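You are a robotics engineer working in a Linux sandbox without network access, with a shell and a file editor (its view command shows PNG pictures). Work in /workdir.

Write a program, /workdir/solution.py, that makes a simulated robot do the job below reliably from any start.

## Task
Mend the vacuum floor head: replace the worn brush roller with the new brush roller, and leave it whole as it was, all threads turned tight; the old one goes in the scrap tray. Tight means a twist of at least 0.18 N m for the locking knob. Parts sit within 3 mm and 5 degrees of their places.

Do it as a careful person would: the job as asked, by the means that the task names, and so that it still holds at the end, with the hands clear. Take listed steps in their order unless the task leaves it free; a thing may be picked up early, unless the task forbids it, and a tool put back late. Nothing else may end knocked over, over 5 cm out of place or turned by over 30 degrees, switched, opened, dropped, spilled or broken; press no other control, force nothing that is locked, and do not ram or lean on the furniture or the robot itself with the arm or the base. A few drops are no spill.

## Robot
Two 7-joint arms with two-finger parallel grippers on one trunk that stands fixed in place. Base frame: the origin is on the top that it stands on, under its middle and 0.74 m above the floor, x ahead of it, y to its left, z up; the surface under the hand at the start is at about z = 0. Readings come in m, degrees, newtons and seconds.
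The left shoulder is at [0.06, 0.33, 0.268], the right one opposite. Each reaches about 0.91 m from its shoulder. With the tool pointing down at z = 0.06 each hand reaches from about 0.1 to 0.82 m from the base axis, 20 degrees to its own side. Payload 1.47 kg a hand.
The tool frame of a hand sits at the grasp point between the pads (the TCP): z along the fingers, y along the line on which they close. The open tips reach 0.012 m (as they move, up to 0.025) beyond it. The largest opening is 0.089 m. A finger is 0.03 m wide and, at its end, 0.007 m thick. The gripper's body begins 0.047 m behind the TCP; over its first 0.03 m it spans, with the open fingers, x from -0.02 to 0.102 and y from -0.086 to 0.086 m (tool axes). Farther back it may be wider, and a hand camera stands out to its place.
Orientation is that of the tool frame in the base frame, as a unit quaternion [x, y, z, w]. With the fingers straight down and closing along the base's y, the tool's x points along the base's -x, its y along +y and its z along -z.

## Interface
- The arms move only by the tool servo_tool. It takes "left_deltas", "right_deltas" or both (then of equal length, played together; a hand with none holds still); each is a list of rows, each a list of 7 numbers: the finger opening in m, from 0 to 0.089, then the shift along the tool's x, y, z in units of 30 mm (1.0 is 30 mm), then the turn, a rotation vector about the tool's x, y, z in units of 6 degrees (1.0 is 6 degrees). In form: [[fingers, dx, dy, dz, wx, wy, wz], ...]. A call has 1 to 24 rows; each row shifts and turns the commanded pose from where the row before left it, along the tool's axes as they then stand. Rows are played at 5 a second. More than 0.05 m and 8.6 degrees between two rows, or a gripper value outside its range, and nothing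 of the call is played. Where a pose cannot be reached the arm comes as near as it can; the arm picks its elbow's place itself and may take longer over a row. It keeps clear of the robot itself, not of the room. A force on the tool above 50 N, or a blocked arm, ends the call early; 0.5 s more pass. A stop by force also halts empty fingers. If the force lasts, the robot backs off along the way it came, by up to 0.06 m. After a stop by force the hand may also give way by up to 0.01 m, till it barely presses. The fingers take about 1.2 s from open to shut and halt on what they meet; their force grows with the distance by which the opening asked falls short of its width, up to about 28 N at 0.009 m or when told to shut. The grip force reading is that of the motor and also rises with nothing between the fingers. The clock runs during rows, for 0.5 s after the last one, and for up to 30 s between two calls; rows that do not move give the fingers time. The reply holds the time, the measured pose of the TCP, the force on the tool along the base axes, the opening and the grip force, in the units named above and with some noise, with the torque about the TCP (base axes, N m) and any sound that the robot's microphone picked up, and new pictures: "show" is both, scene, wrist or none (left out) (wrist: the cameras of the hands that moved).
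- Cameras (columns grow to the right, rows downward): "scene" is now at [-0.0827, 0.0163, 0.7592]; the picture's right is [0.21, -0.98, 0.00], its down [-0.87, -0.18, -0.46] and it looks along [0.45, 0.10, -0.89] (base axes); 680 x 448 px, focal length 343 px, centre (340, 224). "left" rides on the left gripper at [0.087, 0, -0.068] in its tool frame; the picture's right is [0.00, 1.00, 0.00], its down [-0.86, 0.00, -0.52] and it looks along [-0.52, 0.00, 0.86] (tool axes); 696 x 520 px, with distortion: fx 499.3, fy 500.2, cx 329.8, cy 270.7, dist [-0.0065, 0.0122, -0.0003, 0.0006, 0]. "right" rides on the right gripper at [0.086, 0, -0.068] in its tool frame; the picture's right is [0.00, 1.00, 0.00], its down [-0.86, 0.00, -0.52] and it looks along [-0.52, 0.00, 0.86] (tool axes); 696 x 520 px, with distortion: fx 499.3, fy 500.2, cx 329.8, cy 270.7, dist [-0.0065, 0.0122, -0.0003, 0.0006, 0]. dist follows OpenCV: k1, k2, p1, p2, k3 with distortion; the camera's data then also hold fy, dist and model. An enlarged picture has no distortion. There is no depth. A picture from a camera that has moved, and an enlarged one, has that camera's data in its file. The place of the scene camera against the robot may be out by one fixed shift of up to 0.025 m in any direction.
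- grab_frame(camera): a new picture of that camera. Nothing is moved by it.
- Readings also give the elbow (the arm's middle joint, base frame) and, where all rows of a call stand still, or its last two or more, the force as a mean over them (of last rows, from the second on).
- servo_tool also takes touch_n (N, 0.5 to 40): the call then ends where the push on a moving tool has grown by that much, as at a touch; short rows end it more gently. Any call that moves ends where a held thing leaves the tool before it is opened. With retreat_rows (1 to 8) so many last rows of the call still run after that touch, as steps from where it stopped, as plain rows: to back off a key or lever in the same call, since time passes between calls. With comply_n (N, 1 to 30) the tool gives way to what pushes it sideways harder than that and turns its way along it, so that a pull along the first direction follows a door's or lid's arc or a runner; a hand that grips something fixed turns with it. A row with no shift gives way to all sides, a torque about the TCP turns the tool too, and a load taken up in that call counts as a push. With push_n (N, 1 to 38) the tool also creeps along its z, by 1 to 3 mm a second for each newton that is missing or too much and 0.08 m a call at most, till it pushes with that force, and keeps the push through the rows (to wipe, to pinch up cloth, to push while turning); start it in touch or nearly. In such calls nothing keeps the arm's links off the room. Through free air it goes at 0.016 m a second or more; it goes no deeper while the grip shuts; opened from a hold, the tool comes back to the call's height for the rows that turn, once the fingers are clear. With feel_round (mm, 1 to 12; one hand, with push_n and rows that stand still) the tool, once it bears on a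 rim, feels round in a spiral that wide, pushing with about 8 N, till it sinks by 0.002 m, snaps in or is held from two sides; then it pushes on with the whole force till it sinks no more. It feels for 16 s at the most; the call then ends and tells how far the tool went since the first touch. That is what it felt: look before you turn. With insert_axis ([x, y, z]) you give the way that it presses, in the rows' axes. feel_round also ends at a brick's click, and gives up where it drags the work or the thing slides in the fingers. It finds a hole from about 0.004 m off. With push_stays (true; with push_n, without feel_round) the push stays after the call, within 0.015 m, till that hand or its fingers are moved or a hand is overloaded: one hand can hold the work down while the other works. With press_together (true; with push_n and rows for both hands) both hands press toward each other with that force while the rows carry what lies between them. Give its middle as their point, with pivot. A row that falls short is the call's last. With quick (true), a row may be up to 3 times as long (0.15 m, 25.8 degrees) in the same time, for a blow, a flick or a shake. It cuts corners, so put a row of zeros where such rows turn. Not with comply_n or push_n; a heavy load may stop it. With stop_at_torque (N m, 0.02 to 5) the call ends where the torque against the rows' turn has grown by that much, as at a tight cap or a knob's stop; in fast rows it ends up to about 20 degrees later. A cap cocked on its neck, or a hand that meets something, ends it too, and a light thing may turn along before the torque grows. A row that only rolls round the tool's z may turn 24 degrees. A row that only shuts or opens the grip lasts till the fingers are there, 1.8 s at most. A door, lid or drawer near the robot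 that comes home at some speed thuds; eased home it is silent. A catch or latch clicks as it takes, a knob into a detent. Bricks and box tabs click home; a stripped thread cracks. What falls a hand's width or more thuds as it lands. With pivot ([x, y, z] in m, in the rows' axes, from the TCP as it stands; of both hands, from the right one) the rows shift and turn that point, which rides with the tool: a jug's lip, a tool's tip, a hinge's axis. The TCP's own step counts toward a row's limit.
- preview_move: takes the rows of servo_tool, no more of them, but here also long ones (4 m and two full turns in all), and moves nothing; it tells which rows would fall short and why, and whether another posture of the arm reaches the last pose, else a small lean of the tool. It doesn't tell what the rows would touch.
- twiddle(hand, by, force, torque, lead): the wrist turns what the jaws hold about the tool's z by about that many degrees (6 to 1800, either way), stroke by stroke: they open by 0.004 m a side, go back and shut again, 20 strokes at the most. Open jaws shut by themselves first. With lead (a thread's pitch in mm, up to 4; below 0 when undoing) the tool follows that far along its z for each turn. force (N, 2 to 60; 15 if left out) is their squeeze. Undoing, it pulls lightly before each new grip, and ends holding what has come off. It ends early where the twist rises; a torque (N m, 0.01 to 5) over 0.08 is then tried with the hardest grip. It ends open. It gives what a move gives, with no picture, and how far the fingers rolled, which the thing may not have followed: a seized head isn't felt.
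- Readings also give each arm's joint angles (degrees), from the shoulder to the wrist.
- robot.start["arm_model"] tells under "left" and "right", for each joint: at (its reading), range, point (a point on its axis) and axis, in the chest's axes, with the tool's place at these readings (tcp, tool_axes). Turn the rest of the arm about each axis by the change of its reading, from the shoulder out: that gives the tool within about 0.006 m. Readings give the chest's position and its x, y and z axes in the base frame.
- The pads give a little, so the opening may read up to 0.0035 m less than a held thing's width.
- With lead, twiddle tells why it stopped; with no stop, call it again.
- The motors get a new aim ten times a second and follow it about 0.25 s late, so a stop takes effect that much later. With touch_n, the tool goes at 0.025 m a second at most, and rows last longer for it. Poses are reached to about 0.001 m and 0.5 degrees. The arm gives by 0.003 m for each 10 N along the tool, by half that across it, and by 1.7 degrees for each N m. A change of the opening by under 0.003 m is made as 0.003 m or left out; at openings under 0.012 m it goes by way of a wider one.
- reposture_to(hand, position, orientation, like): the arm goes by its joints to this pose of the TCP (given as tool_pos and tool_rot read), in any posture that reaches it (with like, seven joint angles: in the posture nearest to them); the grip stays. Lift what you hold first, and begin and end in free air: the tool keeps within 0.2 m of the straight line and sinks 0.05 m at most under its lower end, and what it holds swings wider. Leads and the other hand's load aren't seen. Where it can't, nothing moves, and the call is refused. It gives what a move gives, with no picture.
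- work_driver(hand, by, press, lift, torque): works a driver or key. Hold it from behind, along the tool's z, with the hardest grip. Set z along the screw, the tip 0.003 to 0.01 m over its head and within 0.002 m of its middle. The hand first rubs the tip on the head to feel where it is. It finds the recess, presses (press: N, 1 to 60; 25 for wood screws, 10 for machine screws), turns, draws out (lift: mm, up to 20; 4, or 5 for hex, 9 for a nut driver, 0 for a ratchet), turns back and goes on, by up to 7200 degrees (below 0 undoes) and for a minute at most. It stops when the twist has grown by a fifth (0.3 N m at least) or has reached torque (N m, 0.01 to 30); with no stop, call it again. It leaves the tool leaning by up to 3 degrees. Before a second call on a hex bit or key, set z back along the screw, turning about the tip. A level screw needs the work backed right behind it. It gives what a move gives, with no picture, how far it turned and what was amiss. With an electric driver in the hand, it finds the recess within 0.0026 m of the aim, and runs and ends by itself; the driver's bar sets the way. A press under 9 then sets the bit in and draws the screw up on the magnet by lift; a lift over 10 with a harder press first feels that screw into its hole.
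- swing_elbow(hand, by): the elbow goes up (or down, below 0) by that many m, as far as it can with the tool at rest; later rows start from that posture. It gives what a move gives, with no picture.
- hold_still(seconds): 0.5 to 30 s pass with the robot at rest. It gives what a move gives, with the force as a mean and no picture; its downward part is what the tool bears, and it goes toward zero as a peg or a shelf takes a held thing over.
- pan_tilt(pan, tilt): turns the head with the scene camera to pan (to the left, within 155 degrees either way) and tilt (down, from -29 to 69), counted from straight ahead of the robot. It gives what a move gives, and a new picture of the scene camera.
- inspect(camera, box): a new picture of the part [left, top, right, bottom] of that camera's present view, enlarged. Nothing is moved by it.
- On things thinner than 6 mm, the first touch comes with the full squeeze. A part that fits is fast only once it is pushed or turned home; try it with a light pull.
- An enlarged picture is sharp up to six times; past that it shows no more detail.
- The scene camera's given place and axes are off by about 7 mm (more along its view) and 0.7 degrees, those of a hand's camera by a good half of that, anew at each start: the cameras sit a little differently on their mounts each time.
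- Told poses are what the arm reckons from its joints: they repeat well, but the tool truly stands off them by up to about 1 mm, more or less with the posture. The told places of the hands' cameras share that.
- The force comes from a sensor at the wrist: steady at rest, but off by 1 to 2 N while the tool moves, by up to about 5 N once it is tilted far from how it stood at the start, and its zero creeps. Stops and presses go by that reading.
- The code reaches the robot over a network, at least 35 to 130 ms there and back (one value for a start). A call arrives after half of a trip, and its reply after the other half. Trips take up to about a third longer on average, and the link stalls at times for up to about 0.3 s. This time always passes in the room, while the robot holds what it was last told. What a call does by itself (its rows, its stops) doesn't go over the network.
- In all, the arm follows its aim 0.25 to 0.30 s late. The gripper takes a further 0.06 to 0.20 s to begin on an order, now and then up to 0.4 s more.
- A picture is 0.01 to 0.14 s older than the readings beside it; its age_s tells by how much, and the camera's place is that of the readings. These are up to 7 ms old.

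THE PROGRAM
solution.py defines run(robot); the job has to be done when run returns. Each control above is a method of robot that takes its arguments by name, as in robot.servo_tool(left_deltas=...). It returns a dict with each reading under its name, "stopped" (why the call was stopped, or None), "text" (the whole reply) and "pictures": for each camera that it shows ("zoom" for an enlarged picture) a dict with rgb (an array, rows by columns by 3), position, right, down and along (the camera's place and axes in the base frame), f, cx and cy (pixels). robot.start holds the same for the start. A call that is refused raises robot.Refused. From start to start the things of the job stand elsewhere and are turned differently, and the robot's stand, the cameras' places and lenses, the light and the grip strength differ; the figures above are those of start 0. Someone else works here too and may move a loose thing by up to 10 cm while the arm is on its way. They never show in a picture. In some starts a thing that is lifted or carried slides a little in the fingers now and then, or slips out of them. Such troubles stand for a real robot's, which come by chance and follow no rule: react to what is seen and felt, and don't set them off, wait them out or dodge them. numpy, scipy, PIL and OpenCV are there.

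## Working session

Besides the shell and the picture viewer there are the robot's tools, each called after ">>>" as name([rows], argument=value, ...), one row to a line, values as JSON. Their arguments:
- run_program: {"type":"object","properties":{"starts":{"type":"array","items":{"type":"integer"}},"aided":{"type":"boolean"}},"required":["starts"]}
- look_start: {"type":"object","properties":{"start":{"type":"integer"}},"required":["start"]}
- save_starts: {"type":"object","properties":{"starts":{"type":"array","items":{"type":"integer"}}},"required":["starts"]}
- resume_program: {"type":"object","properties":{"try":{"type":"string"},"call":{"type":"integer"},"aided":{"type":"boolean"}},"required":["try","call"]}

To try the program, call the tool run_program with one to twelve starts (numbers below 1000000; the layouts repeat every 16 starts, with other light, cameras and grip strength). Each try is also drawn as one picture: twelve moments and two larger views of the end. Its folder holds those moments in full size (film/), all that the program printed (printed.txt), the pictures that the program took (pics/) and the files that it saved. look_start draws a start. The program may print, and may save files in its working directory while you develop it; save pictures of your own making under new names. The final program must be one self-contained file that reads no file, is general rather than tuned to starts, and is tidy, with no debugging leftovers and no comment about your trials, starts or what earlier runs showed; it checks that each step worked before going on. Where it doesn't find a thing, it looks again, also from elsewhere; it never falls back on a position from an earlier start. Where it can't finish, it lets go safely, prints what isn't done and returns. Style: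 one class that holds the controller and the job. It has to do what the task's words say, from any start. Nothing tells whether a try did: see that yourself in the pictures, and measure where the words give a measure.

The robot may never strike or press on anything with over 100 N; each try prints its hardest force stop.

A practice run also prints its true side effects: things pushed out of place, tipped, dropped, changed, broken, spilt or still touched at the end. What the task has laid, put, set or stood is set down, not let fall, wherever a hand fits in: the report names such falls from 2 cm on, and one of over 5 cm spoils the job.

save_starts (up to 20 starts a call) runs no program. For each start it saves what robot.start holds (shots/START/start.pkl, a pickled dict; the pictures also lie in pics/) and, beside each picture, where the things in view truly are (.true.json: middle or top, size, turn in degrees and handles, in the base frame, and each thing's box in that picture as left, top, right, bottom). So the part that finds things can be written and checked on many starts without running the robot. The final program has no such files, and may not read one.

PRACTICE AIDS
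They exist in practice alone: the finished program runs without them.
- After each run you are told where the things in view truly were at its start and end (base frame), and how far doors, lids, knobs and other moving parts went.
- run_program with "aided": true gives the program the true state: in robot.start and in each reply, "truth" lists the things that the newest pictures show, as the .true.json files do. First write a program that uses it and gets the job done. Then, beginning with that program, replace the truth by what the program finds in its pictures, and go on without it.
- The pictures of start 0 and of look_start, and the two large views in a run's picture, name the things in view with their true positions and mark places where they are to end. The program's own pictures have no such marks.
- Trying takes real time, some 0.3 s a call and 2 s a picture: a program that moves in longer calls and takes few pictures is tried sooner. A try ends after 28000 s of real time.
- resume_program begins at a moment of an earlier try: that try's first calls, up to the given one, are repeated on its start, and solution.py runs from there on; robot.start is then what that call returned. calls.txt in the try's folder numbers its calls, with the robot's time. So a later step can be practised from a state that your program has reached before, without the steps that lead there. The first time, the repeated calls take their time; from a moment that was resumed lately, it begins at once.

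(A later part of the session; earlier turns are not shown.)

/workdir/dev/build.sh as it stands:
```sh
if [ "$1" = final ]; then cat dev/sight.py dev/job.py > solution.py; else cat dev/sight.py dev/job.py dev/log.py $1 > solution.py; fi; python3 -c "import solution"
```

```bash
cd /workdir && sed -n 286,570p dev/job.py
```

```text
    def turn_over(self, knob):
        """Tips a knob that has tumbled from its rim onto a face, or from one face by way of its rim onto the other."""
        back, forward = (frame(pitch=pitch) @ frame(z=0.0235) for pitch in (-20, 62))
        hand, spot = self.free_spot(self.free_cells(knob), SWING, [back, forward, frame(x=WRIST)], knob.pose[:2, 3],
                                    self.hands_for(knob))
        self.use(hand)
        self.pick(knob)
        self.lift(knob)
        self.set_down(knob, level(spot, knob.lying))
        knob.lost, knob.upside_down = True, False
        for middle in (0.008, 0.0135)[knob.shape is KNOB_ON_RIM:]:
            self.lower(raised(spot, middle) @ back, 0.03, beyond=0)
            self.grip(knob)
            self.move(raised(self.aim, 0.04))
            self.move(raised(spot, 0.05) @ forward)
            self.lower(raised(spot, 0.0135) @ forward, 0.015)
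            self.release(knob.opening)
            self.move(raised(spot, 0.07))
        self.seek(knob)
        if knob.shape is KNOB_ON_RIM:
            raise RuntimeError("it stays on its rim")

    def pick(self, part, twist=STROKE):
        """Closes the fingers on the part, looking again at each stage of the way in case it has been moved. A
        neighbour may hide it from close by: the more often it has been found at the same place, the less a poor
        look counts. A knob on its stud is gripped with the wrist at that twist."""
        base = self.head if part.mounted else part
        repeats = sum(apart(base.pose, earlier)[0] < 0.003 for earlier in self.sightings)
        self.sightings.append(base.pose)
        symmetry, grip = self.choose_grip(part, twist)
        self.set_opening(OPEN, wait=False)
        self.travel(self.vantage(self.place_of(part) @ symmetry @ grip, HOVER + 0.02), tidy=True)
        self.track(base, self.look(), FLAT, known=repeats > 2)
        self.set_opening(part.opening, wait=False)
        self.move(raised(self.place_of(part) @ symmetry @ grip, 0.05))
        self.track(base, self.look(), base.slack, known=repeats > 1)
        goal = at_least(self.place_of(part) @ symmetry @ grip, DEEPEST * part.mounted)
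        short = self.lower(goal, 0.03, beyond=0)
        if short > 0.006:
            self.shun(goal)
            raise RuntimeError(f"the fingers meet something beside the {part.name}")
        if short > 0.001:
            self.move(raised(self.aim, 0.001))
        view = self.look()
        if not repeats:
            self.track(base, view, base.slack)
        self.unloaded, self.untwisted = self.read("mean force")[2], self.read("moment")[2]
        part.in_hand = relative(self.pose(), self.place_of(part) @ symmetry)
        if apart(part.in_hand, np.linalg.inv(grip))[0] > part.leeway + short:
            base.lost = True
            raise RuntimeError(f"the {part.name} has been moved")
        self.grip(part)
        _, pitch, roll = angles(part.in_hand)
        part.in_hand = frame(part.in_hand[0, 3], 0, part.in_hand[2, 3], -angles(grip)[0], pitch, roll)

    def choose_grip(self, part, twist):
        """The way of taking the part that suits the arm best and keeps the hand and fingers off other things."""
        place = self.place_of(part)
        if part.mounted and part.is_knob:
            return frame(yaw=self.heading(place[:2, 3]) - 180 - twist - angles(place)[0]), part.grips[0]
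        ways = [(frame(yaw=turn, roll=roll), grip, abs(roll) / 8 + 20 * abs(grip[0, 3]))
                for turn in part.turns for roll in part.rolls[:1 if part.mounted else None] for grip in part.grips]
        poses = np.array([place @ symmetry @ grip for symmetry, grip, _ in ways])
        costs = self.cost(poses) + [extra for *_, extra in ways]
        footprint = patch((-0.018, -part.opening / 2 - 0.016), (0.018, part.opening / 2 + 0.016))
        costs += 10 * (read_map(self.free_cells(part), apply(poses, footprint)) == 0).mean(1)
        if part is self.plate:
            costs += self.cost(self.head.pose @ np.array([grip for _, grip, _ in ways]))
        return ways[np.argmin(costs)][:2]

    def grip(self, part):
        self.set_opening(0)
        if abs(self.read("finger_gap") - part.width) > 0.004:
            self.head.lost, part.lost = part.mounted, True
            raise RuntimeError(f"the fingers didn't close on the {part.name}")

    def lift(self, part):
        """Takes the gripped part up, or leaves it where it is if it drags anything along."""
        start, mounted = self.aim, part.mounted
        part.pose, part.mounted, self.held = self.place_of(part), False, part
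        caught = self.follow(line(start, raised(start, 0.025), 0.005), touch_n=4.5)
        if caught or self.read("contact_force")[2] < self.unloaded - 3.5:
            part.mounted, self.held = mounted, None
            part.lost = self.head.lost = True
            self.follow(line(self.aim, start, 0.005), touch_n=8)
            raise RuntimeError(f"the {part.name} is caught")
        self.move(at_least(self.aim, CARRY))

    def hover(self, part, base, seat):
        """Carries the held part over its seat on base and looks at both. Gives the hand's pose that puts it there."""
        goals = base.pose @ seat @ frame(yaw=list(part.turns)) @ np.linalg.inv(part.in_hand)
        best = np.argmin(self.cost(goals) + part.is_knob * self.bearing(goals)[2] / 5)
        goal, way = goals[best], frame(yaw=part.turns[best])
        self.travel(self.vantage(goal, *((HOVER, -0.03) if part is self.plate else (CARRY + 0.02, 0.04))))
        view = self.look()
        if not self.track_held(view):
            raise RuntimeError(f"the {part.name} lies badly in the fingers")
        self.track(base, view, FLAT)
        goal = base.pose @ seat @ way @ np.linalg.inv(part.in_hand)
        self.move(level(goal, CARRY + 0.01))
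        return goal

    def park(self, part, near=None):
        """Sets the held part down on a free spot of the table."""
        near, free = self.pose()[:2, 3] if near is None else near, self.free_cells(part)
        if part.is_knob and self.worn.mounted:
            mark(free, self.plate.cover, self.spot_for_plate()[1], 0)
        cover = KNOB_ROOM if part.is_knob else part.cover
        _, spot = self.free_spot(free, cover, [np.linalg.inv(part.in_hand)], near, {self.hand: 0})
        self.set_down(part, level(spot, part.lying))

    def spot_for_plate(self):
        plate, near = self.plate, self.head.pose[:2, 3]
        return self.free_spot(self.free_cells(plate), plate.cover, plate.grips[:1], near, self.hands_for(plate))

    def set_down(self, part, place):
        self.travel(level(place @ np.linalg.inv(part.in_hand), CARRY))
        self.track_held(self.look())
        if self.lower(place @ np.linalg.inv(part.in_hand), 0.04, beyond=0.008) > 0.005:
            mark(self.bare, part.cover / 2, place, 0)
            raise RuntimeError("the spot isn't free")
        self.release(part.opening)
        part.pose = place

    def free_cells(self, part):
        """The cells of bare table on which nothing but the part lies now."""
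        free = self.bare.copy()
        for thing in self.things:
            if thing is not part and thing is not self.held and not thing.mounted:
                mark(free, thing.cover, thing.pose, 0)
        return free

    def free_spot(self, free, cover, grips, near, hands):
        """The nearest pose at which the cover has room on the free cells and one of the hands, each with a cost of
        its own, reaches the grips well. Gives that hand and the pose."""
        room = distance_map(free)
        cells = GRID[::4, ::4][room[::4, ::4] > 0.01]
        poses = np.vstack([frame(*cells.T, 0, yaw) for yaw in range(0, 360, 15)])
        covered = apply(poses, cover)
        margin, inside = read_map(room, covered).min(1), read_map(distance_map(self.low), covered).min(1)
        held = poses @ grips[0]
        passage = read_map(self.headroom, np.linspace(near, held[:, :2, 3], 12))
        bother = 10 * np.linalg.norm(held[:, :2, 3] - near, axis=1)
        bother += abs(wrap(angles(held)[0] - angles(self.aim)[0])) / 180
        bother += 150 * np.maximum(0.025 - margin, 0) + 80 * np.maximum(0.06 - inside, 0)
        bother += 150 * np.maximum(1.5 * abs(cover).max() - passage, 0).mean(0)
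        choices = []
        for hand, extra in hands.items():
            arm = copy.copy(self)
            arm.hand = hand
            usable = (margin > 0.006) & (sum(arm.strain(poses @ grip) for grip in grips) < 8)
            if usable.any():
                costs = extra + bother[usable] + sum(arm.cost(poses[usable] @ grip) for grip in grips)
                choices.append((costs.min(), hand, poses[usable][costs.argmin()]))
        if not choices:
            raise RuntimeError("there is no room on the table")
        return min(choices)[1:]

    def lower(self, goal, guard, beyond=0.003):
        """Goes down to goal, feeling for a touch from the guard height on. Gives how far above goal it ended."""
        self.move(raised(goal, guard))
        self.follow(line(self.aim, raised(goal, -beyond), 0.003), touch_n=3)
        return self.pose()[2, 3] - goal[2, 3]

    def feel_for_hole(self, goal):
        """Lets the held part feel its way over the stud. Gives how far above goal it ended."""
        self.follow([self.aim] * 3, push_n=6, feel_round=4)
        return self.aim[2, 3] - goal[2, 3]

    def release(self, opening):
        if self.held:
            self.held.pose, self.held = self.pose() @ self.held.in_hand, None
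        self.set_opening(opening)
        self.move(raised(self.aim, 0.04), 0.015)

    def let_go(self):
        """After trouble: sets down what is held, on a free spot or else where it is, and raises the hand."""
        for way_out in (self.set_aside, self.set_aside, self.set_down_here, self.rise):
            try:
                if self.hand and (self.held or way_out == self.rise):
                    way_out()
            except (RuntimeError, self.robot.Refused) as trouble:
                print(f"While letting go: {trouble}")

    def set_aside(self):
        self.park(self.held)

    def set_down_here(self):
        self.held.lost = True
        self.lower(level(self.aim, 0.026), self.aim[2, 3] - 0.026, beyond=0)
        self.release(self.held.opening)

    def rise(self):
        self.held = None
        self.set_opening(min(self.read("finger_gap") + 0.01, OPEN))
        self.aim = self.pose()
        goal = at_least(self.aim, HOVER)
        self.follow(line(self.aim, goal, 0.02))
        if not self.is_at(goal):
            self.reposture(frame(*(0.7 * goal[:2, 3] + 0.3 * REST[self.hand][:2, 3]), HOVER + 0.03, angles(goal)[0]))

    # ------------------------------------------------------------------------------------------------- looking

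    def look(self):
        self.follow([self.aim] * 2, show="wrist")
        return make_view(self.reading["pictures"][self.hand], self.pose(), self.read("finger_gap"), self.fix[self.hand])

    def look_down(self):
        """A view from above of where the hand has just worked."""
        self.set_opening(OPEN, wait=False)
        self.move(self.vantage(self.aim, HOVER + 0.02))
        return self.look()

    def look_at(self, point, twist, distance, aside=0.0):
        """A view of the point from that distance with the wrist at about that twist."""
        turns, pitches, sides = np.array(list(itertools.product((0, -25, 25), (0, 10, 20, -8), SIDES))).T
        poses = (frame(*point, self.heading(point[:2]) - 180 - twist + turns, pitches)
                 @ frame(0.087 - 0.44 * distance, aside * sides, 0.9 * distance - 0.068))
        self.set_opening(OPEN, wait=False)
        self.travel(poses[np.argmin(self.cost(poses) + abs(turns) / 40 + abs(pitches - 5) / 20 - sides / 2)])
        return self.look()

    def vantage(self, goal, height, back=0.04):
        """A pose over goal, set back as far as there is room, so that the camera sees what lies under the hand."""
        poses = level(goal, height) @ frame(x=[-back, -back / 2, 0])
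        return poses[np.argmin(self.cost(poses) + (0, 3, 8))]

    def survey(self):
        """Views of the whole table, from somewhat different places each time."""
        views, shift = [], np.random.default_rng(int(self.reading["time_s"])).uniform(-0.03, 0.03)
        for y in (-0.47, 0.08, 0.27, 0.47, -0.27, -0.08):
            self.use("left" if y > 0 else "right")
            self.move(at_least(self.aim, ABOVE_ALL + 0.01))
            self.travel(frame(0.39 + shift, y, 0.45, 180, 20), tidy=True)
            views.append(self.look())
        return views

    def map_table(self, views):
        """bare: the cells of free table. low: those with nothing taller than the head. headroom: each cell's distance
        from anything taller, and from where a wall may stand, just beyond what was seen."""
        self.bare, low = np.zeros((2, *GRID.shape[:2]), np.uint8)
        for view in views:
            table, contrast = split_table(view)
            wood = cv2.morphologyEx(np.uint8(contrast[..., 1] > 0.25), cv2.MORPH_OPEN, np.ones((27, 27)))
            for cells, image, height in ((self.bare, table, 0.0), (low, table | wood, 0.07)):
                laid, shown = from_above(view, image, height)
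                cells |= laid & shown
        for thing in (self.head, self.tray, self.new):
            mark(low, np.vstack([corners for _, corners in thing.shape]), thing.pose, 1)
        low = cv2.morphologyEx(low, cv2.MORPH_CLOSE, np.ones((9, 9)))
        self.low = cv2.morphologyEx(low, cv2.MORPH_OPEN, np.ones((9, 9)))
        top = cv2.fillConvexPoly(np.zeros_like(low), cv2.convexHull(cv2.findNonZero(self.low)), 1)
        clear = self.low | (cv2.dilate(top, np.ones((15, 15))) - cv2.erode(top, np.ones((7, 7))))
        for foot in (*SHOULDER.values(), (0, 0)):
            distance = np.linalg.norm(GRID - foot, axis=2)
            clear[distance < 0.16] = 1
            clear[distance < 0.06] = self.bare[distance < 0.1] = 0
        self.headroom = distance_map(clear)

    def place_of(self, thing):
        """Where the thing is; of the poses at which a round one looks the same, the most upright."""
        pose = self.head.pose @ thing.seat if thing.mounted else thing.pose
        yaw, pitch, _ = angles(pose)
        if thing.is_knob:
            return frame(*pose[:3, 3], yaw)
        return frame(*pose[:3, 3], yaw, pitch) if len(thing.rolls) > 1 else pose

    def shape_of(self, thing):
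        if thing is not self.head:
            return thing.shape
        return SHELL + (SOLE_RIM + SOLE if self.plate.mounted else STUDS) + [
            solid for knob in self.knobs if knob.mounted for solid in placed(KNOB, knob.seat)]

    def fit_thing(self, views, thing, start, slack, **options):
        """Fits the thing in its surroundings: the loose parts come in front of the head and the tray."""
        if self.held:
            self.held.pose = self.pose() @ self.held.in_hand
        others = [other for other in self.things if other is not thing and other.pose is not None and not other.mounted
                  and (other.seat is None) != (thing.seat is None)]
        others += [part for part in (self.worn, self.new) if part.mounted and thing.is_knob]
        solids = [solid for other in others for solid in placed(self.shape_of(other), self.place_of(other))]
        behind, before = ([], solids) if thing.seat is None else (solids, [])
        return fit(views, self.shape_of(thing), start, np.multiply(slack, thing.axes), behind, before, **options)
```

```bash
cd /workdir && sh dev/build.sh final && awk 'length>120' solution.py | wc -l && grep -n "open(\|truth\|pickle\|import " solution.py && wc -l solution.py && cp solution.py dev/final_039.py && cp dev/job.py dev/job_039.bak
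```

```text
0
6:import copy
7:import itertools
8:from types import SimpleNamespace
10:import cv2
11:import numpy as np
12:from scipy.optimize import least_squares
13:from scipy.spatial.transform import Rotation
1169 solution.py
```

>>> run_program(starts=[132,133,134,135,136,137,138,139,140,141,142,143], aided=false)

```text
start 132: the program ran to its end; ended at 1162 s after 720 calls; force stops 0; side effects: none; picture: runs/039_start132/film.png
truly, at the start (base frame, m): vacuum floor head middle [0.332, 0.113, 0.024], turned -100.0 degrees; new brush roller middle [0.311, 0.447, 0.022], turned 131.0 degrees; sole plate middle [0.299, 0.119, 0.037], turned -100.0 degrees; locking knob middle [0.353, 0.16, 0.039], turned -100.0 degrees; locking knob middle [0.336, 0.062, 0.039], turned -100.0 degrees; worn brush roller middle [0.27, 0.124, 0.026], turned -100.0 degrees; scrap tray top [0.4, -0.26, 0.004], turned -90.0 degrees; brush rest middle [0.373, 0.338, 0.013], turned -89.0 degrees; leaflet middle [0.632, 0.208, 0.133], turned -100.0 degrees; scrap tray middle [0.4, -0.26, 0.015], turned -90.0 degrees; motor filters box middle [0.43, 0.64, 0.07], turned -78.0 degrees
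truly, at the end (base frame, m): vacuum floor head middle [0.33, 0.113, 0.024], turned -106.0 degrees; new brush roller middle [0.27, 0.13, 0.026], turned -106.0 degrees; sole plate middle [0.297, 0.122, 0.037], turned -106.0 degrees; locking knob middle [0.355, 0.158, 0.039], turned -83.0 degrees; locking knob middle [0.328, 0.062, 0.039], turned 141.0 degrees; worn brush roller middle [0.399, -0.266, 0.022], turned -180.0 degrees; scrap tray top [0.4, -0.26, 0.004], turned -90.0 degrees; motor filters box middle [0.43, 0.64, 0.07], turned -78.0 degrees; wheel wax tin lid middle [0.41, -0.42, 0.027], turned -90.0 degrees; wheel wax tin middle [0.41, -0.42, 0.013], turned -90.0 degrees; brush rest middle [0.373, 0.338, 0.013], turned -89.0 degrees
While trying to screw the second locking knob on tight: the second locking knob slipped out of the fingers
While trying to screw the second locking knob on tight: it doesn't take the thread
The floor head is mended.

start 133: the program ran to its end; ended at 915 s after 566 calls; force stops 0; side effects: none; picture: runs/039_start133/film.png
truly, at the start (base frame, m): vacuum floor head middle [0.189, 0.065, 0.024], turned -86.0 degrees; new brush roller middle [0.381, 0.202, 0.022], turned 103.0 degrees; sole plate middle [0.155, 0.062, 0.037], turned -86.0 degrees; locking knob middle [0.197, 0.115, 0.039], turned -86.0 degrees; locking knob middle [0.205, 0.016, 0.039], turned -86.0 degrees; worn brush roller middle [0.126, 0.06, 0.026], turned -86.0 degrees; scrap tray top [0.35, -0.26, 0.004], turned -90.0 degrees; brush rest middle [0.325, 0.306, 0.013], turned -85.0 degrees; scrap tray middle [0.35, -0.26, 0.015], turned -90.0 degrees; leaflet middle [0.579, 0.104, 0.133], turned -92.0 degrees;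 motor filters box middle [0.38, 0.64, 0.07], turned -78.0 degrees; wheel wax tin lid middle [0.36, -0.42, 0.027], turned -90.0 degrees; wheel wax tin middle [0.36, -0.42, 0.013], turned -90.0 degrees
truly, at the end (base frame, m): vacuum floor head middle [0.185, 0.067, 0.024], turned -92.0 degrees; new brush roller middle [0.123, 0.07, 0.026], turned -92.0 degrees; sole plate middle [0.152, 0.068, 0.037], turned -92.0 degrees; locking knob middle [0.199, 0.116, 0.039], turned -89.0 degrees; locking knob middle [0.196, 0.017, 0.039], turned -139.0 degrees; worn brush roller middle [0.349, -0.254, 0.022], turned 0.0 degrees; scrap tray top [0.35, -0.26, 0.004], turned -90.0 degrees; motor filters box middle [0.38, 0.64, 0.07], turned -78.0 degrees; wheel wax tin lid middle [0.36, -0.42, 0.027], turned -90.0 degrees; wheel wax tin middle [0.36, -0.42, 0.013], turned -90.0 degrees
The floor head is mended.

start 134: the program ran to its end; ended at 943 s after 545 calls; force stops 0; side effects: none; picture: runs/039_start134/film.png
truly, at the start (base frame, m): vacuum floor head middle [0.2, 0.099, 0.024], turned -66.0 degrees; new brush roller middle [0.341, 0.471, 0.018], turned 148.0 degrees; sole plate middle [0.17, 0.085, 0.037], turned -66.0 degrees; locking knob middle [0.191, 0.15, 0.039], turned -66.0 degrees; locking knob middle [0.232, 0.059, 0.039], turned -66.0 degrees; worn brush roller middle [0.143, 0.073, 0.026], turned -66.0 degrees; scrap tray top [0.3, -0.26, 0.004], turned -90.0 degrees; leaflet middle [0.574, 0.087, 0.133], turned -89.0 degrees; motor filters box middle [0.33, 0.64, 0.07], turned -78.0 degrees; brush rest middle [0.29, 0.335, 0.013], turned -90.0 degrees; scrap tray middle [0.3, -0.26, 0.015], turned -90.0 degrees
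truly, at the end (base frame, m): vacuum floor head middle [0.196, 0.099, 0.024], turned -70.0 degrees; new brush roller middle [0.138, 0.077, 0.026], turned 110.0 degrees; sole plate middle [0.165, 0.089, 0.037], turned -70.0 degrees; locking knob middle [0.191, 0.15, 0.039], turned 162.0 degrees; locking knob middle [0.225, 0.056, 0.039], turned 6.0 degrees; worn brush roller middle [0.299, -0.256, 0.022], turned 1.0 degrees; scrap tray top [0.3, -0.26, 0.004], turned -90.0 degrees; motor filters box middle [0.33, 0.64, 0.07], turned -78.0 degrees; wheel wax tin lid middle [0.31, -0.42, 0.027], turned -90.0 degrees; wheel wax tin middle [0.31, -0.42, 0.013], turned -90.0 degrees; brush rest middle [0.29, 0.335, 0.013], turned -90.0 degrees
The floor head is mended.

start 135: the program ran to its end; ended at 930 s after 571 calls; force stops 0; side effects: none; picture: runs/039_start135/film.png
truly, at the start (base frame, m): vacuum floor head middle [0.234, 0.079, 0.024], turned -81.0 degrees; new brush roller middle [0.371, 0.403, 0.023], turned -113.0 degrees; sole plate middle [0.201, 0.074, 0.037], turned -81.0 degrees; locking knob middle [0.238, 0.131, 0.039], turned -81.0 degrees; locking knob middle [0.255, 0.032, 0.039], turned -81.0 degrees; worn brush roller middle [0.172, 0.069, 0.026], turned -81.0 degrees; scrap tray top [0.3, -0.26, 0.004], turned -90.0 degrees; leaflet middle [0.56, 0.085, 0.133], turned -87.0 degrees; motor filters box middle [0.33, 0.64, 0.07], turned -78.0 degrees; brush rest middle [0.296, 0.337, 0.013], turned -101.0 degrees; scrap tray middle [0.3, -0.26, 0.015], turned -90.0 degrees
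truly, at the end (base frame, m): vacuum floor head middle [0.221, 0.077, 0.024], turned -90.0 degrees; new brush roller middle [0.158, 0.078, 0.026], turned -90.0 degrees; sole plate middle [0.188, 0.076, 0.037], turned -90.0 degrees; locking knob middle [0.234, 0.127, 0.039], turned 129.0 degrees; locking knob middle [0.233, 0.027, 0.039], turned 4.0 degrees; worn brush roller middle [0.299, -0.265, 0.022], turned 0.0 degrees; scrap tray top [0.3, -0.26, 0.004], turned -90.0 degrees; motor filters box middle [0.33, 0.64, 0.07], turned -78.0 degrees; wheel wax tin lid middle [0.31, -0.42, 0.027], turned -90.0 degrees; wheel wax tin middle [0.31, -0.42, 0.013], turned -90.0 degrees; brush rest middle [0.297, 0.337, 0.013], turned -101.0 degrees
The floor head is mended.

start 136: the program ran to its end; ended at 902 s after 557 calls; force stops 0; side effects: none; picture: runs/039_start136/film.png
truly, at the start (base frame, m): vacuum floor head middle [0.313, -0.375, 0.024], turned -55.0 degrees; new brush roller middle [0.241, 0.099, 0.022], turned 84.0 degrees; sole plate middle [0.285, -0.394, 0.037], turned -55.0 degrees; locking knob middle [0.294, -0.327, 0.039], turned -55.0 degrees; locking knob middle [0.352, -0.409, 0.039], turned -55.0 degrees; worn brush roller middle [0.261, -0.411, 0.026], turned -55.0 degrees; scrap tray top [0.35, -0.61, 0.004], turned -90.0 degrees; brush rest middle [0.275, 0.002, 0.013], turned -60.0 degrees; wheel wax tin lid middle [0.36, -0.77, 0.027], turned -90.0 degrees; leaflet middle [0.585, -0.307, 0.133], turned -91.0 degrees; wheel wax tin middle [0.36, -0.77, 0.013], turned -90.0 degrees; scrap tray middle [0.35, -0.61, 0.015], turned -90.0 degrees
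truly, at the end (base frame, m): vacuum floor head middle [0.315, -0.369, 0.024], turned -63.0 degrees; new brush roller middle [0.258, -0.397, 0.026], turned -63.0 degrees; sole plate middle [0.285, -0.384, 0.037], turned -63.0 degrees; locking knob middle [0.303, -0.319, 0.039], turned 84.0 degrees; locking knob middle [0.349, -0.408, 0.039], turned -59.0 degrees; worn brush roller middle [0.351, -0.614, 0.022], turned 0.0 degrees; scrap tray top [0.35, -0.61, 0.004], turned -90.0 degrees; motor filters box middle [0.38, 0.29, 0.07], turned -78.0 degrees; leaflet middle [0.585, -0.307, 0.133], turned -91.0 degrees; scrap tray middle [0.35, -0.61, 0.015], turned -90.0 degrees
While trying to screw the first locking knob on tight: the first locking knob isn't where it was
The floor head is mended.

start 137: the program ran to its end; ended at 938 s after 565 calls; force stops 0; side effects: none; picture: runs/039_start137/film.png
truly, at the start (base frame, m): vacuum floor head middle [0.25, 0.099, 0.024], turned -114.0 degrees; new brush roller middle [0.486, 0.497, 0.018], turned -17.0 degrees; sole plate middle [0.219, 0.113, 0.037], turned -114.0 degrees; locking knob middle [0.282, 0.14, 0.039], turned -114.0 degrees; locking knob middle [0.241, 0.048, 0.039], turned -114.0 degrees; worn brush roller middle [0.192, 0.125, 0.026], turned -114.0 degrees; scrap tray top [0.4, -0.26, 0.004], turned -90.0 degrees; leaflet middle [0.628, 0.155, 0.133], turned -90.0 degrees; brush rest middle [0.39, 0.335, 0.013], turned -90.0 degrees; scrap tray middle [0.4, -0.26, 0.015], turned -90.0 degrees; motor filters box middle [0.43, 0.64, 0.07], turned -78.0 degrees
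truly, at the end (base frame, m): vacuum floor head middle [0.243, 0.107, 0.024], turned -127.0 degrees; new brush roller middle [0.193, 0.144, 0.026], turned 53.0 degrees; sole plate middle [0.216, 0.128, 0.037], turned -127.0 degrees; locking knob middle [0.283, 0.14, 0.039], turned -65.0 degrees; locking knob middle [0.223, 0.059, 0.039], turned -52.0 degrees; worn brush roller middle [0.402, -0.265, 0.022], turned 180.0 degrees; scrap tray top [0.4, -0.26, 0.004], turned -90.0 degrees; motor filters box middle [0.43, 0.64, 0.07], turned -78.0 degrees; wheel wax tin lid middle [0.41, -0.42, 0.027], turned -90.0 degrees; wheel wax tin middle [0.41, -0.42, 0.013], turned -90.0 degrees; brush rest middle [0.39, 0.335, 0.013], turned -90.0 degrees
The floor head is mended.

start 138: the program ran to its end; ended at 1037 s after 600 calls; force stops 0; side effects: none; picture: runs/039_start138/film.png
truly, at the start (base frame, m): vacuum floor head middle [0.193, 0.066, 0.024], turned -86.0 degrees; new brush roller middle [0.355, 0.421, 0.018], turned 173.0 degrees; sole plate middle [0.16, 0.063, 0.037], turned -86.0 degrees; locking knob middle [0.202, 0.117, 0.039], turned -86.0 degrees; locking knob middle [0.209, 0.017, 0.039], turned -86.0 degrees; worn brush roller middle [0.13, 0.061, 0.026], turned -86.0 degrees; scrap tray top [0.35, -0.31, 0.004], turned -90.0 degrees; leaflet middle [0.484, -0.032, 0.133], turned -89.0 degrees; brush rest middle [0.34, 0.285, 0.013], turned -90.0 degrees; motor filters box middle [0.38, 0.59, 0.07], turned -78.0 degrees; scrap tray middle [0.35, -0.31, 0.015], turned -90.0 degrees
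truly, at the end (base frame, m): vacuum floor head middle [0.193, 0.069, 0.024], turned -86.0 degrees; new brush roller middle [0.13, 0.064, 0.026], turned 94.0 degrees; sole plate middle [0.158, 0.067, 0.037], turned -86.0 degrees; locking knob middle [0.201, 0.12, 0.039], turned -133.0 degrees; locking knob middle [0.209, 0.02, 0.039], turned 12.0 degrees; worn brush roller middle [0.351, -0.315, 0.022], turned 0.0 degrees; scrap tray top [0.35, -0.31, 0.004], turned -90.0 degrees; motor filters box middle [0.38, 0.59, 0.07], turned -78.0 degrees; wheel wax tin lid middle [0.36, -0.47, 0.027], turned -90.0 degrees; wheel wax tin middle [0.36, -0.47, 0.013], turned -90.0 degrees; scrap tray middle [0.35, -0.31, 0.015], turned -90.0 degrees
While trying to lay the new roller in its seats: the new brush roller isn't where it was
The floor head is mended.

start 139: the program ran to its end; ended at 948 s after 573 calls; force stops 0; side effects: none; picture: runs/039_start139/film.png
truly, at the start (base frame, m): vacuum floor head middle [0.309, 0.067, 0.024], turned -128.0 degrees; new brush roller middle [0.296, 0.47, 0.018], turned 5.0 degrees; sole plate middle [0.283, 0.087, 0.037], turned -128.0 degrees; locking knob middle [0.35, 0.098, 0.039], turned -128.0 degrees; locking knob middle [0.288, 0.02, 0.039], turned -128.0 degrees; worn brush roller middle [0.26, 0.106, 0.026], turned -128.0 degrees; scrap tray top [0.4, -0.26, 0.004], turned -90.0 degrees; brush rest middle [0.39, 0.335, 0.013], turned -90.0 degrees; motor filters box middle [0.43, 0.64, 0.07], turned -78.0 degrees; leaflet middle [0.577, 0.02, 0.133], turned -90.0 degrees; scrap tray middle [0.4, -0.26, 0.015], turned -90.0 degrees
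truly, at the end (base frame, m): vacuum floor head middle [0.31, 0.069, 0.024], turned -131.0 degrees; new brush roller middle [0.262, 0.11, 0.026], turned -131.0 degrees; sole plate middle [0.284, 0.091, 0.037], turned -131.0 degrees; locking knob middle [0.352, 0.099, 0.039], turned 175.0 degrees; locking knob middle [0.287, 0.023, 0.039], turned 75.0 degrees; worn brush roller middle [0.4, -0.254, 0.022], turned 180.0 degrees; scrap tray top [0.4, -0.26, 0.004], turned -90.0 degrees; motor filters box middle [0.43, 0.64, 0.07], turned -78.0 degrees; wheel wax tin lid middle [0.41, -0.42, 0.027], turned -90.0 degrees; wheel wax tin middle [0.41, -0.42, 0.013], turned -90.0 degrees; brush rest middle [0.39, 0.335, 0.013], turned -90.0 degrees
The floor head is mended.

start 140: the program ran to its end; ended at 959 s after 578 calls; force stops 0; side effects: none; picture: runs/039_start140/film.png
truly, at the start (base frame, m): vacuum floor head middle [0.248, 0.191, 0.024], turned -99.0 degrees; new brush roller middle [0.416, 0.541, 0.021], turned -167.0 degrees; sole plate middle [0.215, 0.196, 0.037], turned -99.0 degrees; locking knob middle [0.268, 0.238, 0.039], turned -99.0 degrees; locking knob middle [0.252, 0.139, 0.039], turned -99.0 degrees; worn brush roller middle [0.185, 0.201, 0.026], turned -99.0 degrees; scrap tray top [0.43, 0.115, 0.004], turned 180.0 degrees; brush rest middle [0.358, 0.456, 0.013], turned -104.0 degrees; motor filters box middle [0.43, 0.74, 0.07], turned -78.0 degrees; leaflet middle [0.627, 0.239, 0.133], turned -83.0 degrees; scrap tray middle [0.43, 0.115, 0.015], turned 180.0 degrees
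truly, at the end (base frame, m): vacuum floor head middle [0.241, 0.188, 0.024], turned -104.0 degrees; new brush roller middle [0.18, 0.203, 0.026], turned 76.0 degrees; sole plate middle [0.208, 0.197, 0.037], turned -104.0 degrees; locking knob middle [0.265, 0.234, 0.039], turned -43.0 degrees; locking knob middle [0.241, 0.137, 0.039], turned 127.0 degrees; worn brush roller middle [0.423, 0.115, 0.022], turned -90.0 degrees; scrap tray top [0.43, 0.115, 0.004], turned 180.0 degrees; brush rest middle [0.358, 0.456, 0.013], turned -104.0 degrees; wheel wax tin lid middle [0.41, -0.32, 0.027], turned -90.0 degrees; wheel wax tin middle [0.41, -0.32, 0.013], turned -90.0 degrees; motor filters box middle [0.43, 0.74, 0.07], turned -78.0 degrees
The floor head is mended.

start 141: the program ran to its end; ended at 1012 s after 585 calls; force stops 0; side effects: none; picture: runs/039_start141/film.png
truly, at the start (base frame, m): vacuum floor head middle [0.252, 0.055, 0.024], turned -127.0 degrees; new brush roller middle [0.432, 0.421, 0.024], turned -81.0 degrees; sole plate middle [0.225, 0.075, 0.037], turned -127.0 degrees; locking knob middle [0.292, 0.087, 0.039], turned -127.0 degrees; locking knob middle [0.232, 0.007, 0.039], turned -127.0 degrees; worn brush roller middle [0.201, 0.092, 0.026], turned -127.0 degrees; scrap tray top [0.4, -0.26, 0.004], turned -90.0 degrees; leaflet middle [0.557, 0.028, 0.133], turned -94.0 degrees; scrap tray middle [0.4, -0.26, 0.015], turned -90.0 degrees; brush rest middle [0.422, 0.351, 0.013], turned -107.0 degrees; wheel wax tin lid middle [0.41, -0.42, 0.027], turned -90.0 degrees; wheel wax tin middle [0.41, -0.42, 0.013], turned -90.0 degrees; motor filters box middle [0.43, 0.64, 0.07], turned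 -78.0 degrees
truly, at the end (base frame, m): vacuum floor head middle [0.248, 0.059, 0.024], turned -129.0 degrees; new brush roller middle [0.2, 0.099, 0.026], turned 51.0 degrees; sole plate middle [0.222, 0.081, 0.037], turned -130.0 degrees; locking knob middle [0.289, 0.09, 0.039], turned 15.0 degrees; locking knob middle [0.226, 0.013, 0.039], turned -36.0 degrees; worn brush roller middle [0.4, -0.265, 0.022], turned 180.0 degrees; scrap tray top [0.4, -0.26, 0.004], turned -90.0 degrees; motor filters box middle [0.43, 0.64, 0.07], turned -78.0 degrees; wheel wax tin lid middle [0.41, -0.42, 0.027], turned -90.0 degrees; wheel wax tin middle [0.41, -0.42, 0.013], turned -90.0 degrees; brush rest middle [0.422, 0.351, 0.013], turned -107.0 degrees
The floor head is mended.

start 142: the program ran to its end; ended at 1059 s after 659 calls; force stops 0; side effects: none; picture: runs/039_start142/film.png
truly, at the start (base frame, m): vacuum floor head middle [0.257, 0.061, 0.024], turned -115.0 degrees; new brush roller middle [0.137, 0.444, 0.018], turned -9.0 degrees; sole plate middle [0.227, 0.075, 0.037], turned -115.0 degrees; locking knob middle [0.289, 0.101, 0.039], turned -115.0 degrees; locking knob middle [0.248, 0.01, 0.039], turned -115.0 degrees; worn brush roller middle [0.2, 0.087, 0.026], turned -115.0 degrees; scrap tray top [0.3, -0.26, 0.004], turned -90.0 degrees; brush rest middle [0.29, 0.335, 0.013], turned -90.0 degrees; leaflet middle [0.519, 0.176, 0.133], turned -90.0 degrees; motor filters box middle [0.33, 0.64, 0.07], turned -78.0 degrees; scrap tray middle [0.3, -0.26, 0.015], turned -90.0 degrees
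truly, at the end (base frame, m): vacuum floor head middle [0.256, 0.06, 0.024], turned -117.0 degrees; new brush roller middle [0.201, 0.088, 0.026], turned 63.0 degrees; sole plate middle [0.227, 0.075, 0.037], turned -117.0 degrees; locking knob middle [0.29, 0.099, 0.039], turned -126.0 degrees; locking knob middle [0.245, 0.009, 0.039], turned -153.0 degrees; worn brush roller middle [0.3, -0.258, 0.022], turned -180.0 degrees; scrap tray top [0.3, -0.26, 0.004], turned -90.0 degrees; motor filters box middle [0.33, 0.64, 0.07], turned -78.0 degrees; wheel wax tin lid middle [0.31, -0.42, 0.027], turned -90.0 degrees; wheel wax tin middle [0.31, -0.42, 0.013], turned -90.0 degrees; brush rest middle [0.289, 0.334, 0.013], turned -89.0 degrees
While trying to take off the sole plate: the sole plate slipped out of the fingers
While trying to lay the new roller in its seats: the new brush roller slipped out of the fingers
The floor head is mended.

start 143: the program ran to its end; ended at 1047 s after 620 calls; force stops 0; side effects: none; picture: runs/039_start143/film.png
truly, at the start (base frame, m): vacuum floor head middle [0.222, 0.076, 0.024], turned -84.0 degrees; new brush roller middle [0.239, 0.408, 0.024], turned -117.0 degrees; sole plate middle [0.189, 0.073, 0.037], turned -84.0 degrees; locking knob middle [0.23, 0.127, 0.039], turned -84.0 degrees; locking knob middle [0.24, 0.028, 0.039], turned -84.0 degrees; worn brush roller middle [0.16, 0.07, 0.026], turned -84.0 degrees; scrap tray top [0.3, -0.26, 0.004], turned -90.0 degrees; leaflet middle [0.519, 0.218, 0.133], turned -90.0 degrees; motor filters box middle [0.33, 0.64, 0.07], turned -78.0 degrees; brush rest middle [0.245, 0.34, 0.013], turned -78.0 degrees
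truly, at the end (base frame, m): vacuum floor head middle [0.209, 0.075, 0.024], turned -94.0 degrees; new brush roller middle [0.146, 0.079, 0.026], turned 86.0 degrees; sole plate middle [0.175, 0.077, 0.037], turned -94.0 degrees; locking knob middle [0.224, 0.124, 0.039], turned 128.0 degrees; locking knob middle [0.218, 0.024, 0.039], turned -163.0 degrees; worn brush roller middle [0.299, -0.265, 0.022], turned 0.0 degrees; scrap tray top [0.3, -0.26, 0.004], turned -90.0 degrees; motor filters box middle [0.33, 0.64, 0.07], turned -78.0 degrees; wheel wax tin lid middle [0.31, -0.42, 0.027], turned -90.0 degrees; wheel wax tin middle [0.31, -0.42, 0.013], turned -90.0 degrees; leaflet middle [0.519, 0.218, 0.133], turned -90.0 degrees
While trying to screw the first locking knob on tight: the first locking knob isn't where it was
The floor head is mended.
```

View /workdir/runs/039_start132/film.png

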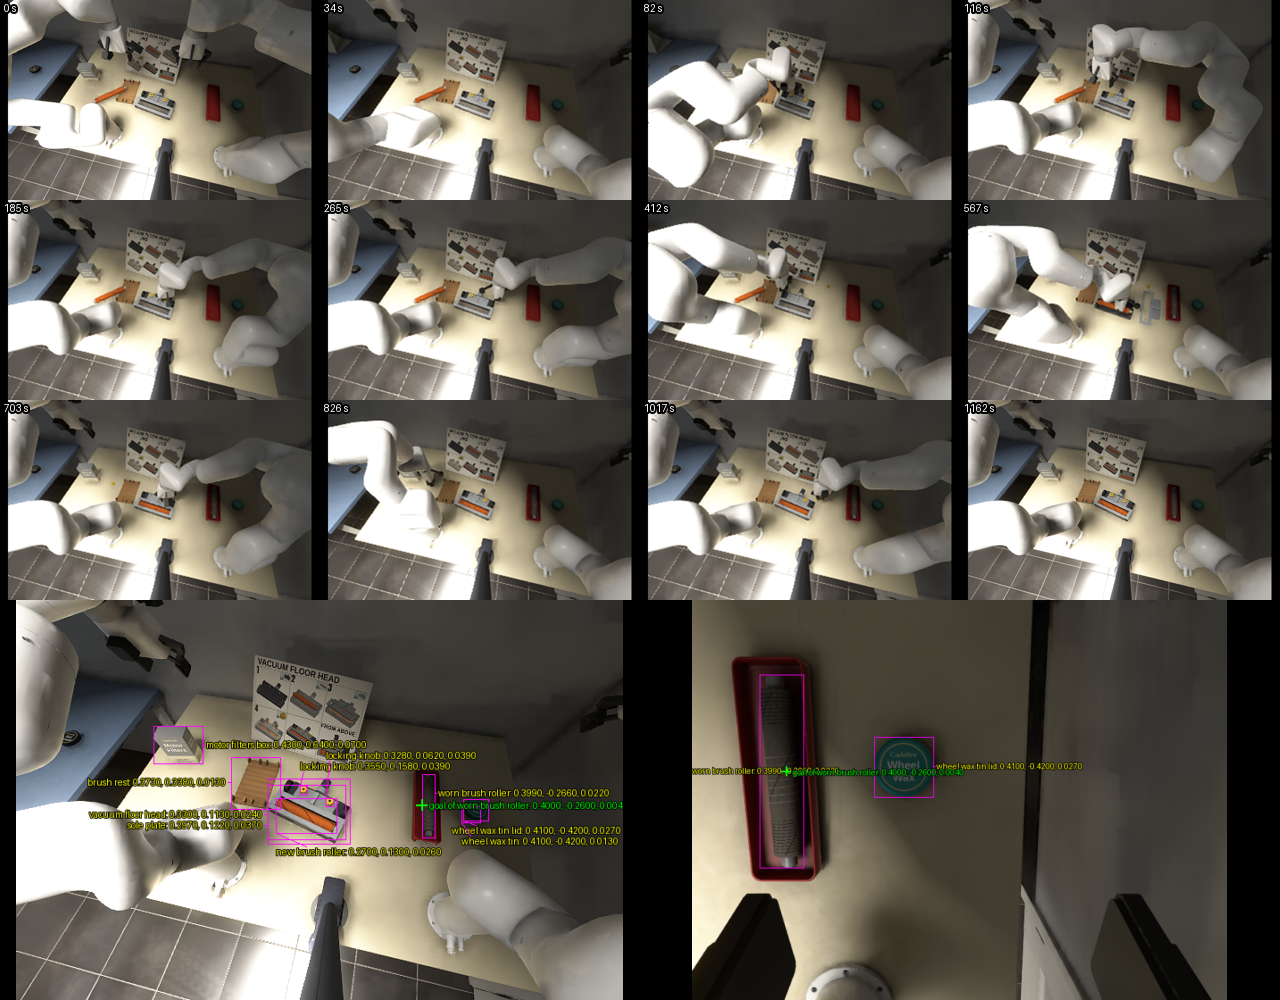

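```bash
cd /workdir && ls runs/039_start132 runs/039_start132/film && head -c 1500 runs/039_start132/calls.txt && echo && tail -n 25 runs/039_start132/calls.txt | cut -c1-220
```

```text
runs/039_start132:
calls.txt
film
film.png
pics
printed.txt
solution.py

runs/039_start132/film:
00_0s.png
01_34s.png
02_82s.png
03_116s.png
04_185s.png
05_265s.png
06_412s.png
07_567s.png
08_703s.png
09_826s.png
10_1017s.png
11_1162s.png
1 1.8 s servo_tool
2 3.1 s servo_tool
3 4.5 s servo_tool
4 5.9 s servo_tool
5 7.3 s servo_tool
6 8.7 s servo_tool
7 9.8 s reposture_to
8 10.8 s servo_tool
9 11.9 s servo_tool
10 12.7 s reposture_to
11 14.2 s servo_tool
12 15.4 s swing_elbow
13 16.8 s servo_tool
14 18.3 s servo_tool
15 19.7 s servo_tool
16 21.0 s servo_tool
17 22.4 s servo_tool
18 23.9 s reposture_to
19 24.9 s servo_tool
20 26.4 s servo_tool
21 27.8 s servo_tool
22 28.9 s swing_elbow
23 29.9 s reposture_to
24 30.9 s servo_tool
25 32.5 s servo_tool
26 34.0 s servo_tool
27 34.8 s servo_tool
28 36.3 s reposture_to
29 37.3 s servo_tool
30 38.4 s servo_tool
31 39.2 s reposture_to
32 40.8 s servo_tool
33 42.2 s servo_tool
34 43.2 s servo_tool
35 44.7 s reposture_to
36 45.7 s servo_tool
37 47.3 s servo_tool
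38 48.6 s servo_tool
39 50.0 s reposture_to
40 51.0 s servo_tool
41 58.3 s servo_tool
42 59.7 s servo_tool
43 60.6 s swing_elbow
44 62.0 s servo_tool
45 63.3 s swing_elbow
46 64.7 s servo_tool
47 65.7 s servo_tool
48 67.2 s reposture_to
49 68.7 s servo_tool
50 70.1 s servo_tool
51 71.6 s servo_tool
52 73.0 s servo_tool
53 73.8 s servo_tool
54 74.7 s servo_tool
55 75.7 s servo_tool
56 77.2 s servo_tool
57 78.6 s servo_tool
58 79.8 s servo_tool
59 80.6 s servo_tool
60 81.6 s servo_tool
61 82.6 s servo_tool
62 83.4 s servo_tool
63 84.4 s servo_tool
64 85.1 s servo_tool
65 86.7 s servo_tool
66 88.0 s servo_tool
67 89.4 s servo_tool
68 90.4 s servo_tool
69 91.9 s servo_tool
70 93.3 s servo_tool
71 94.1 s servo_tool
72 
696 1125.8 s servo_tool
697 1126.8 s servo_tool
698 1127.6 s servo_tool
699 1128.7 s servo_tool
700 1135.4 s servo_tool
701 1136.4 s servo_tool
702 1139.7 s servo_tool
703 1141.1 s servo_tool
704 1142.4 s servo_tool
705 1143.3 s servo_tool
706 1144.4 s servo_tool
707 1145.4 s servo_tool
708 1146.6 s servo_tool
709 1147.8 s servo_tool
710 1149.2 s servo_tool
711 1150.2 s servo_tool
712 1151.7 s servo_tool
713 1153.1 s servo_tool
714 1154.5 s servo_tool
715 1155.9 s servo_tool
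716 1157.5 s servo_tool
717 1158.9 s servo_tool
718 1160.4 s servo_tool
719 1161.4 s servo_tool
720 1162.2 s reposture_to
```

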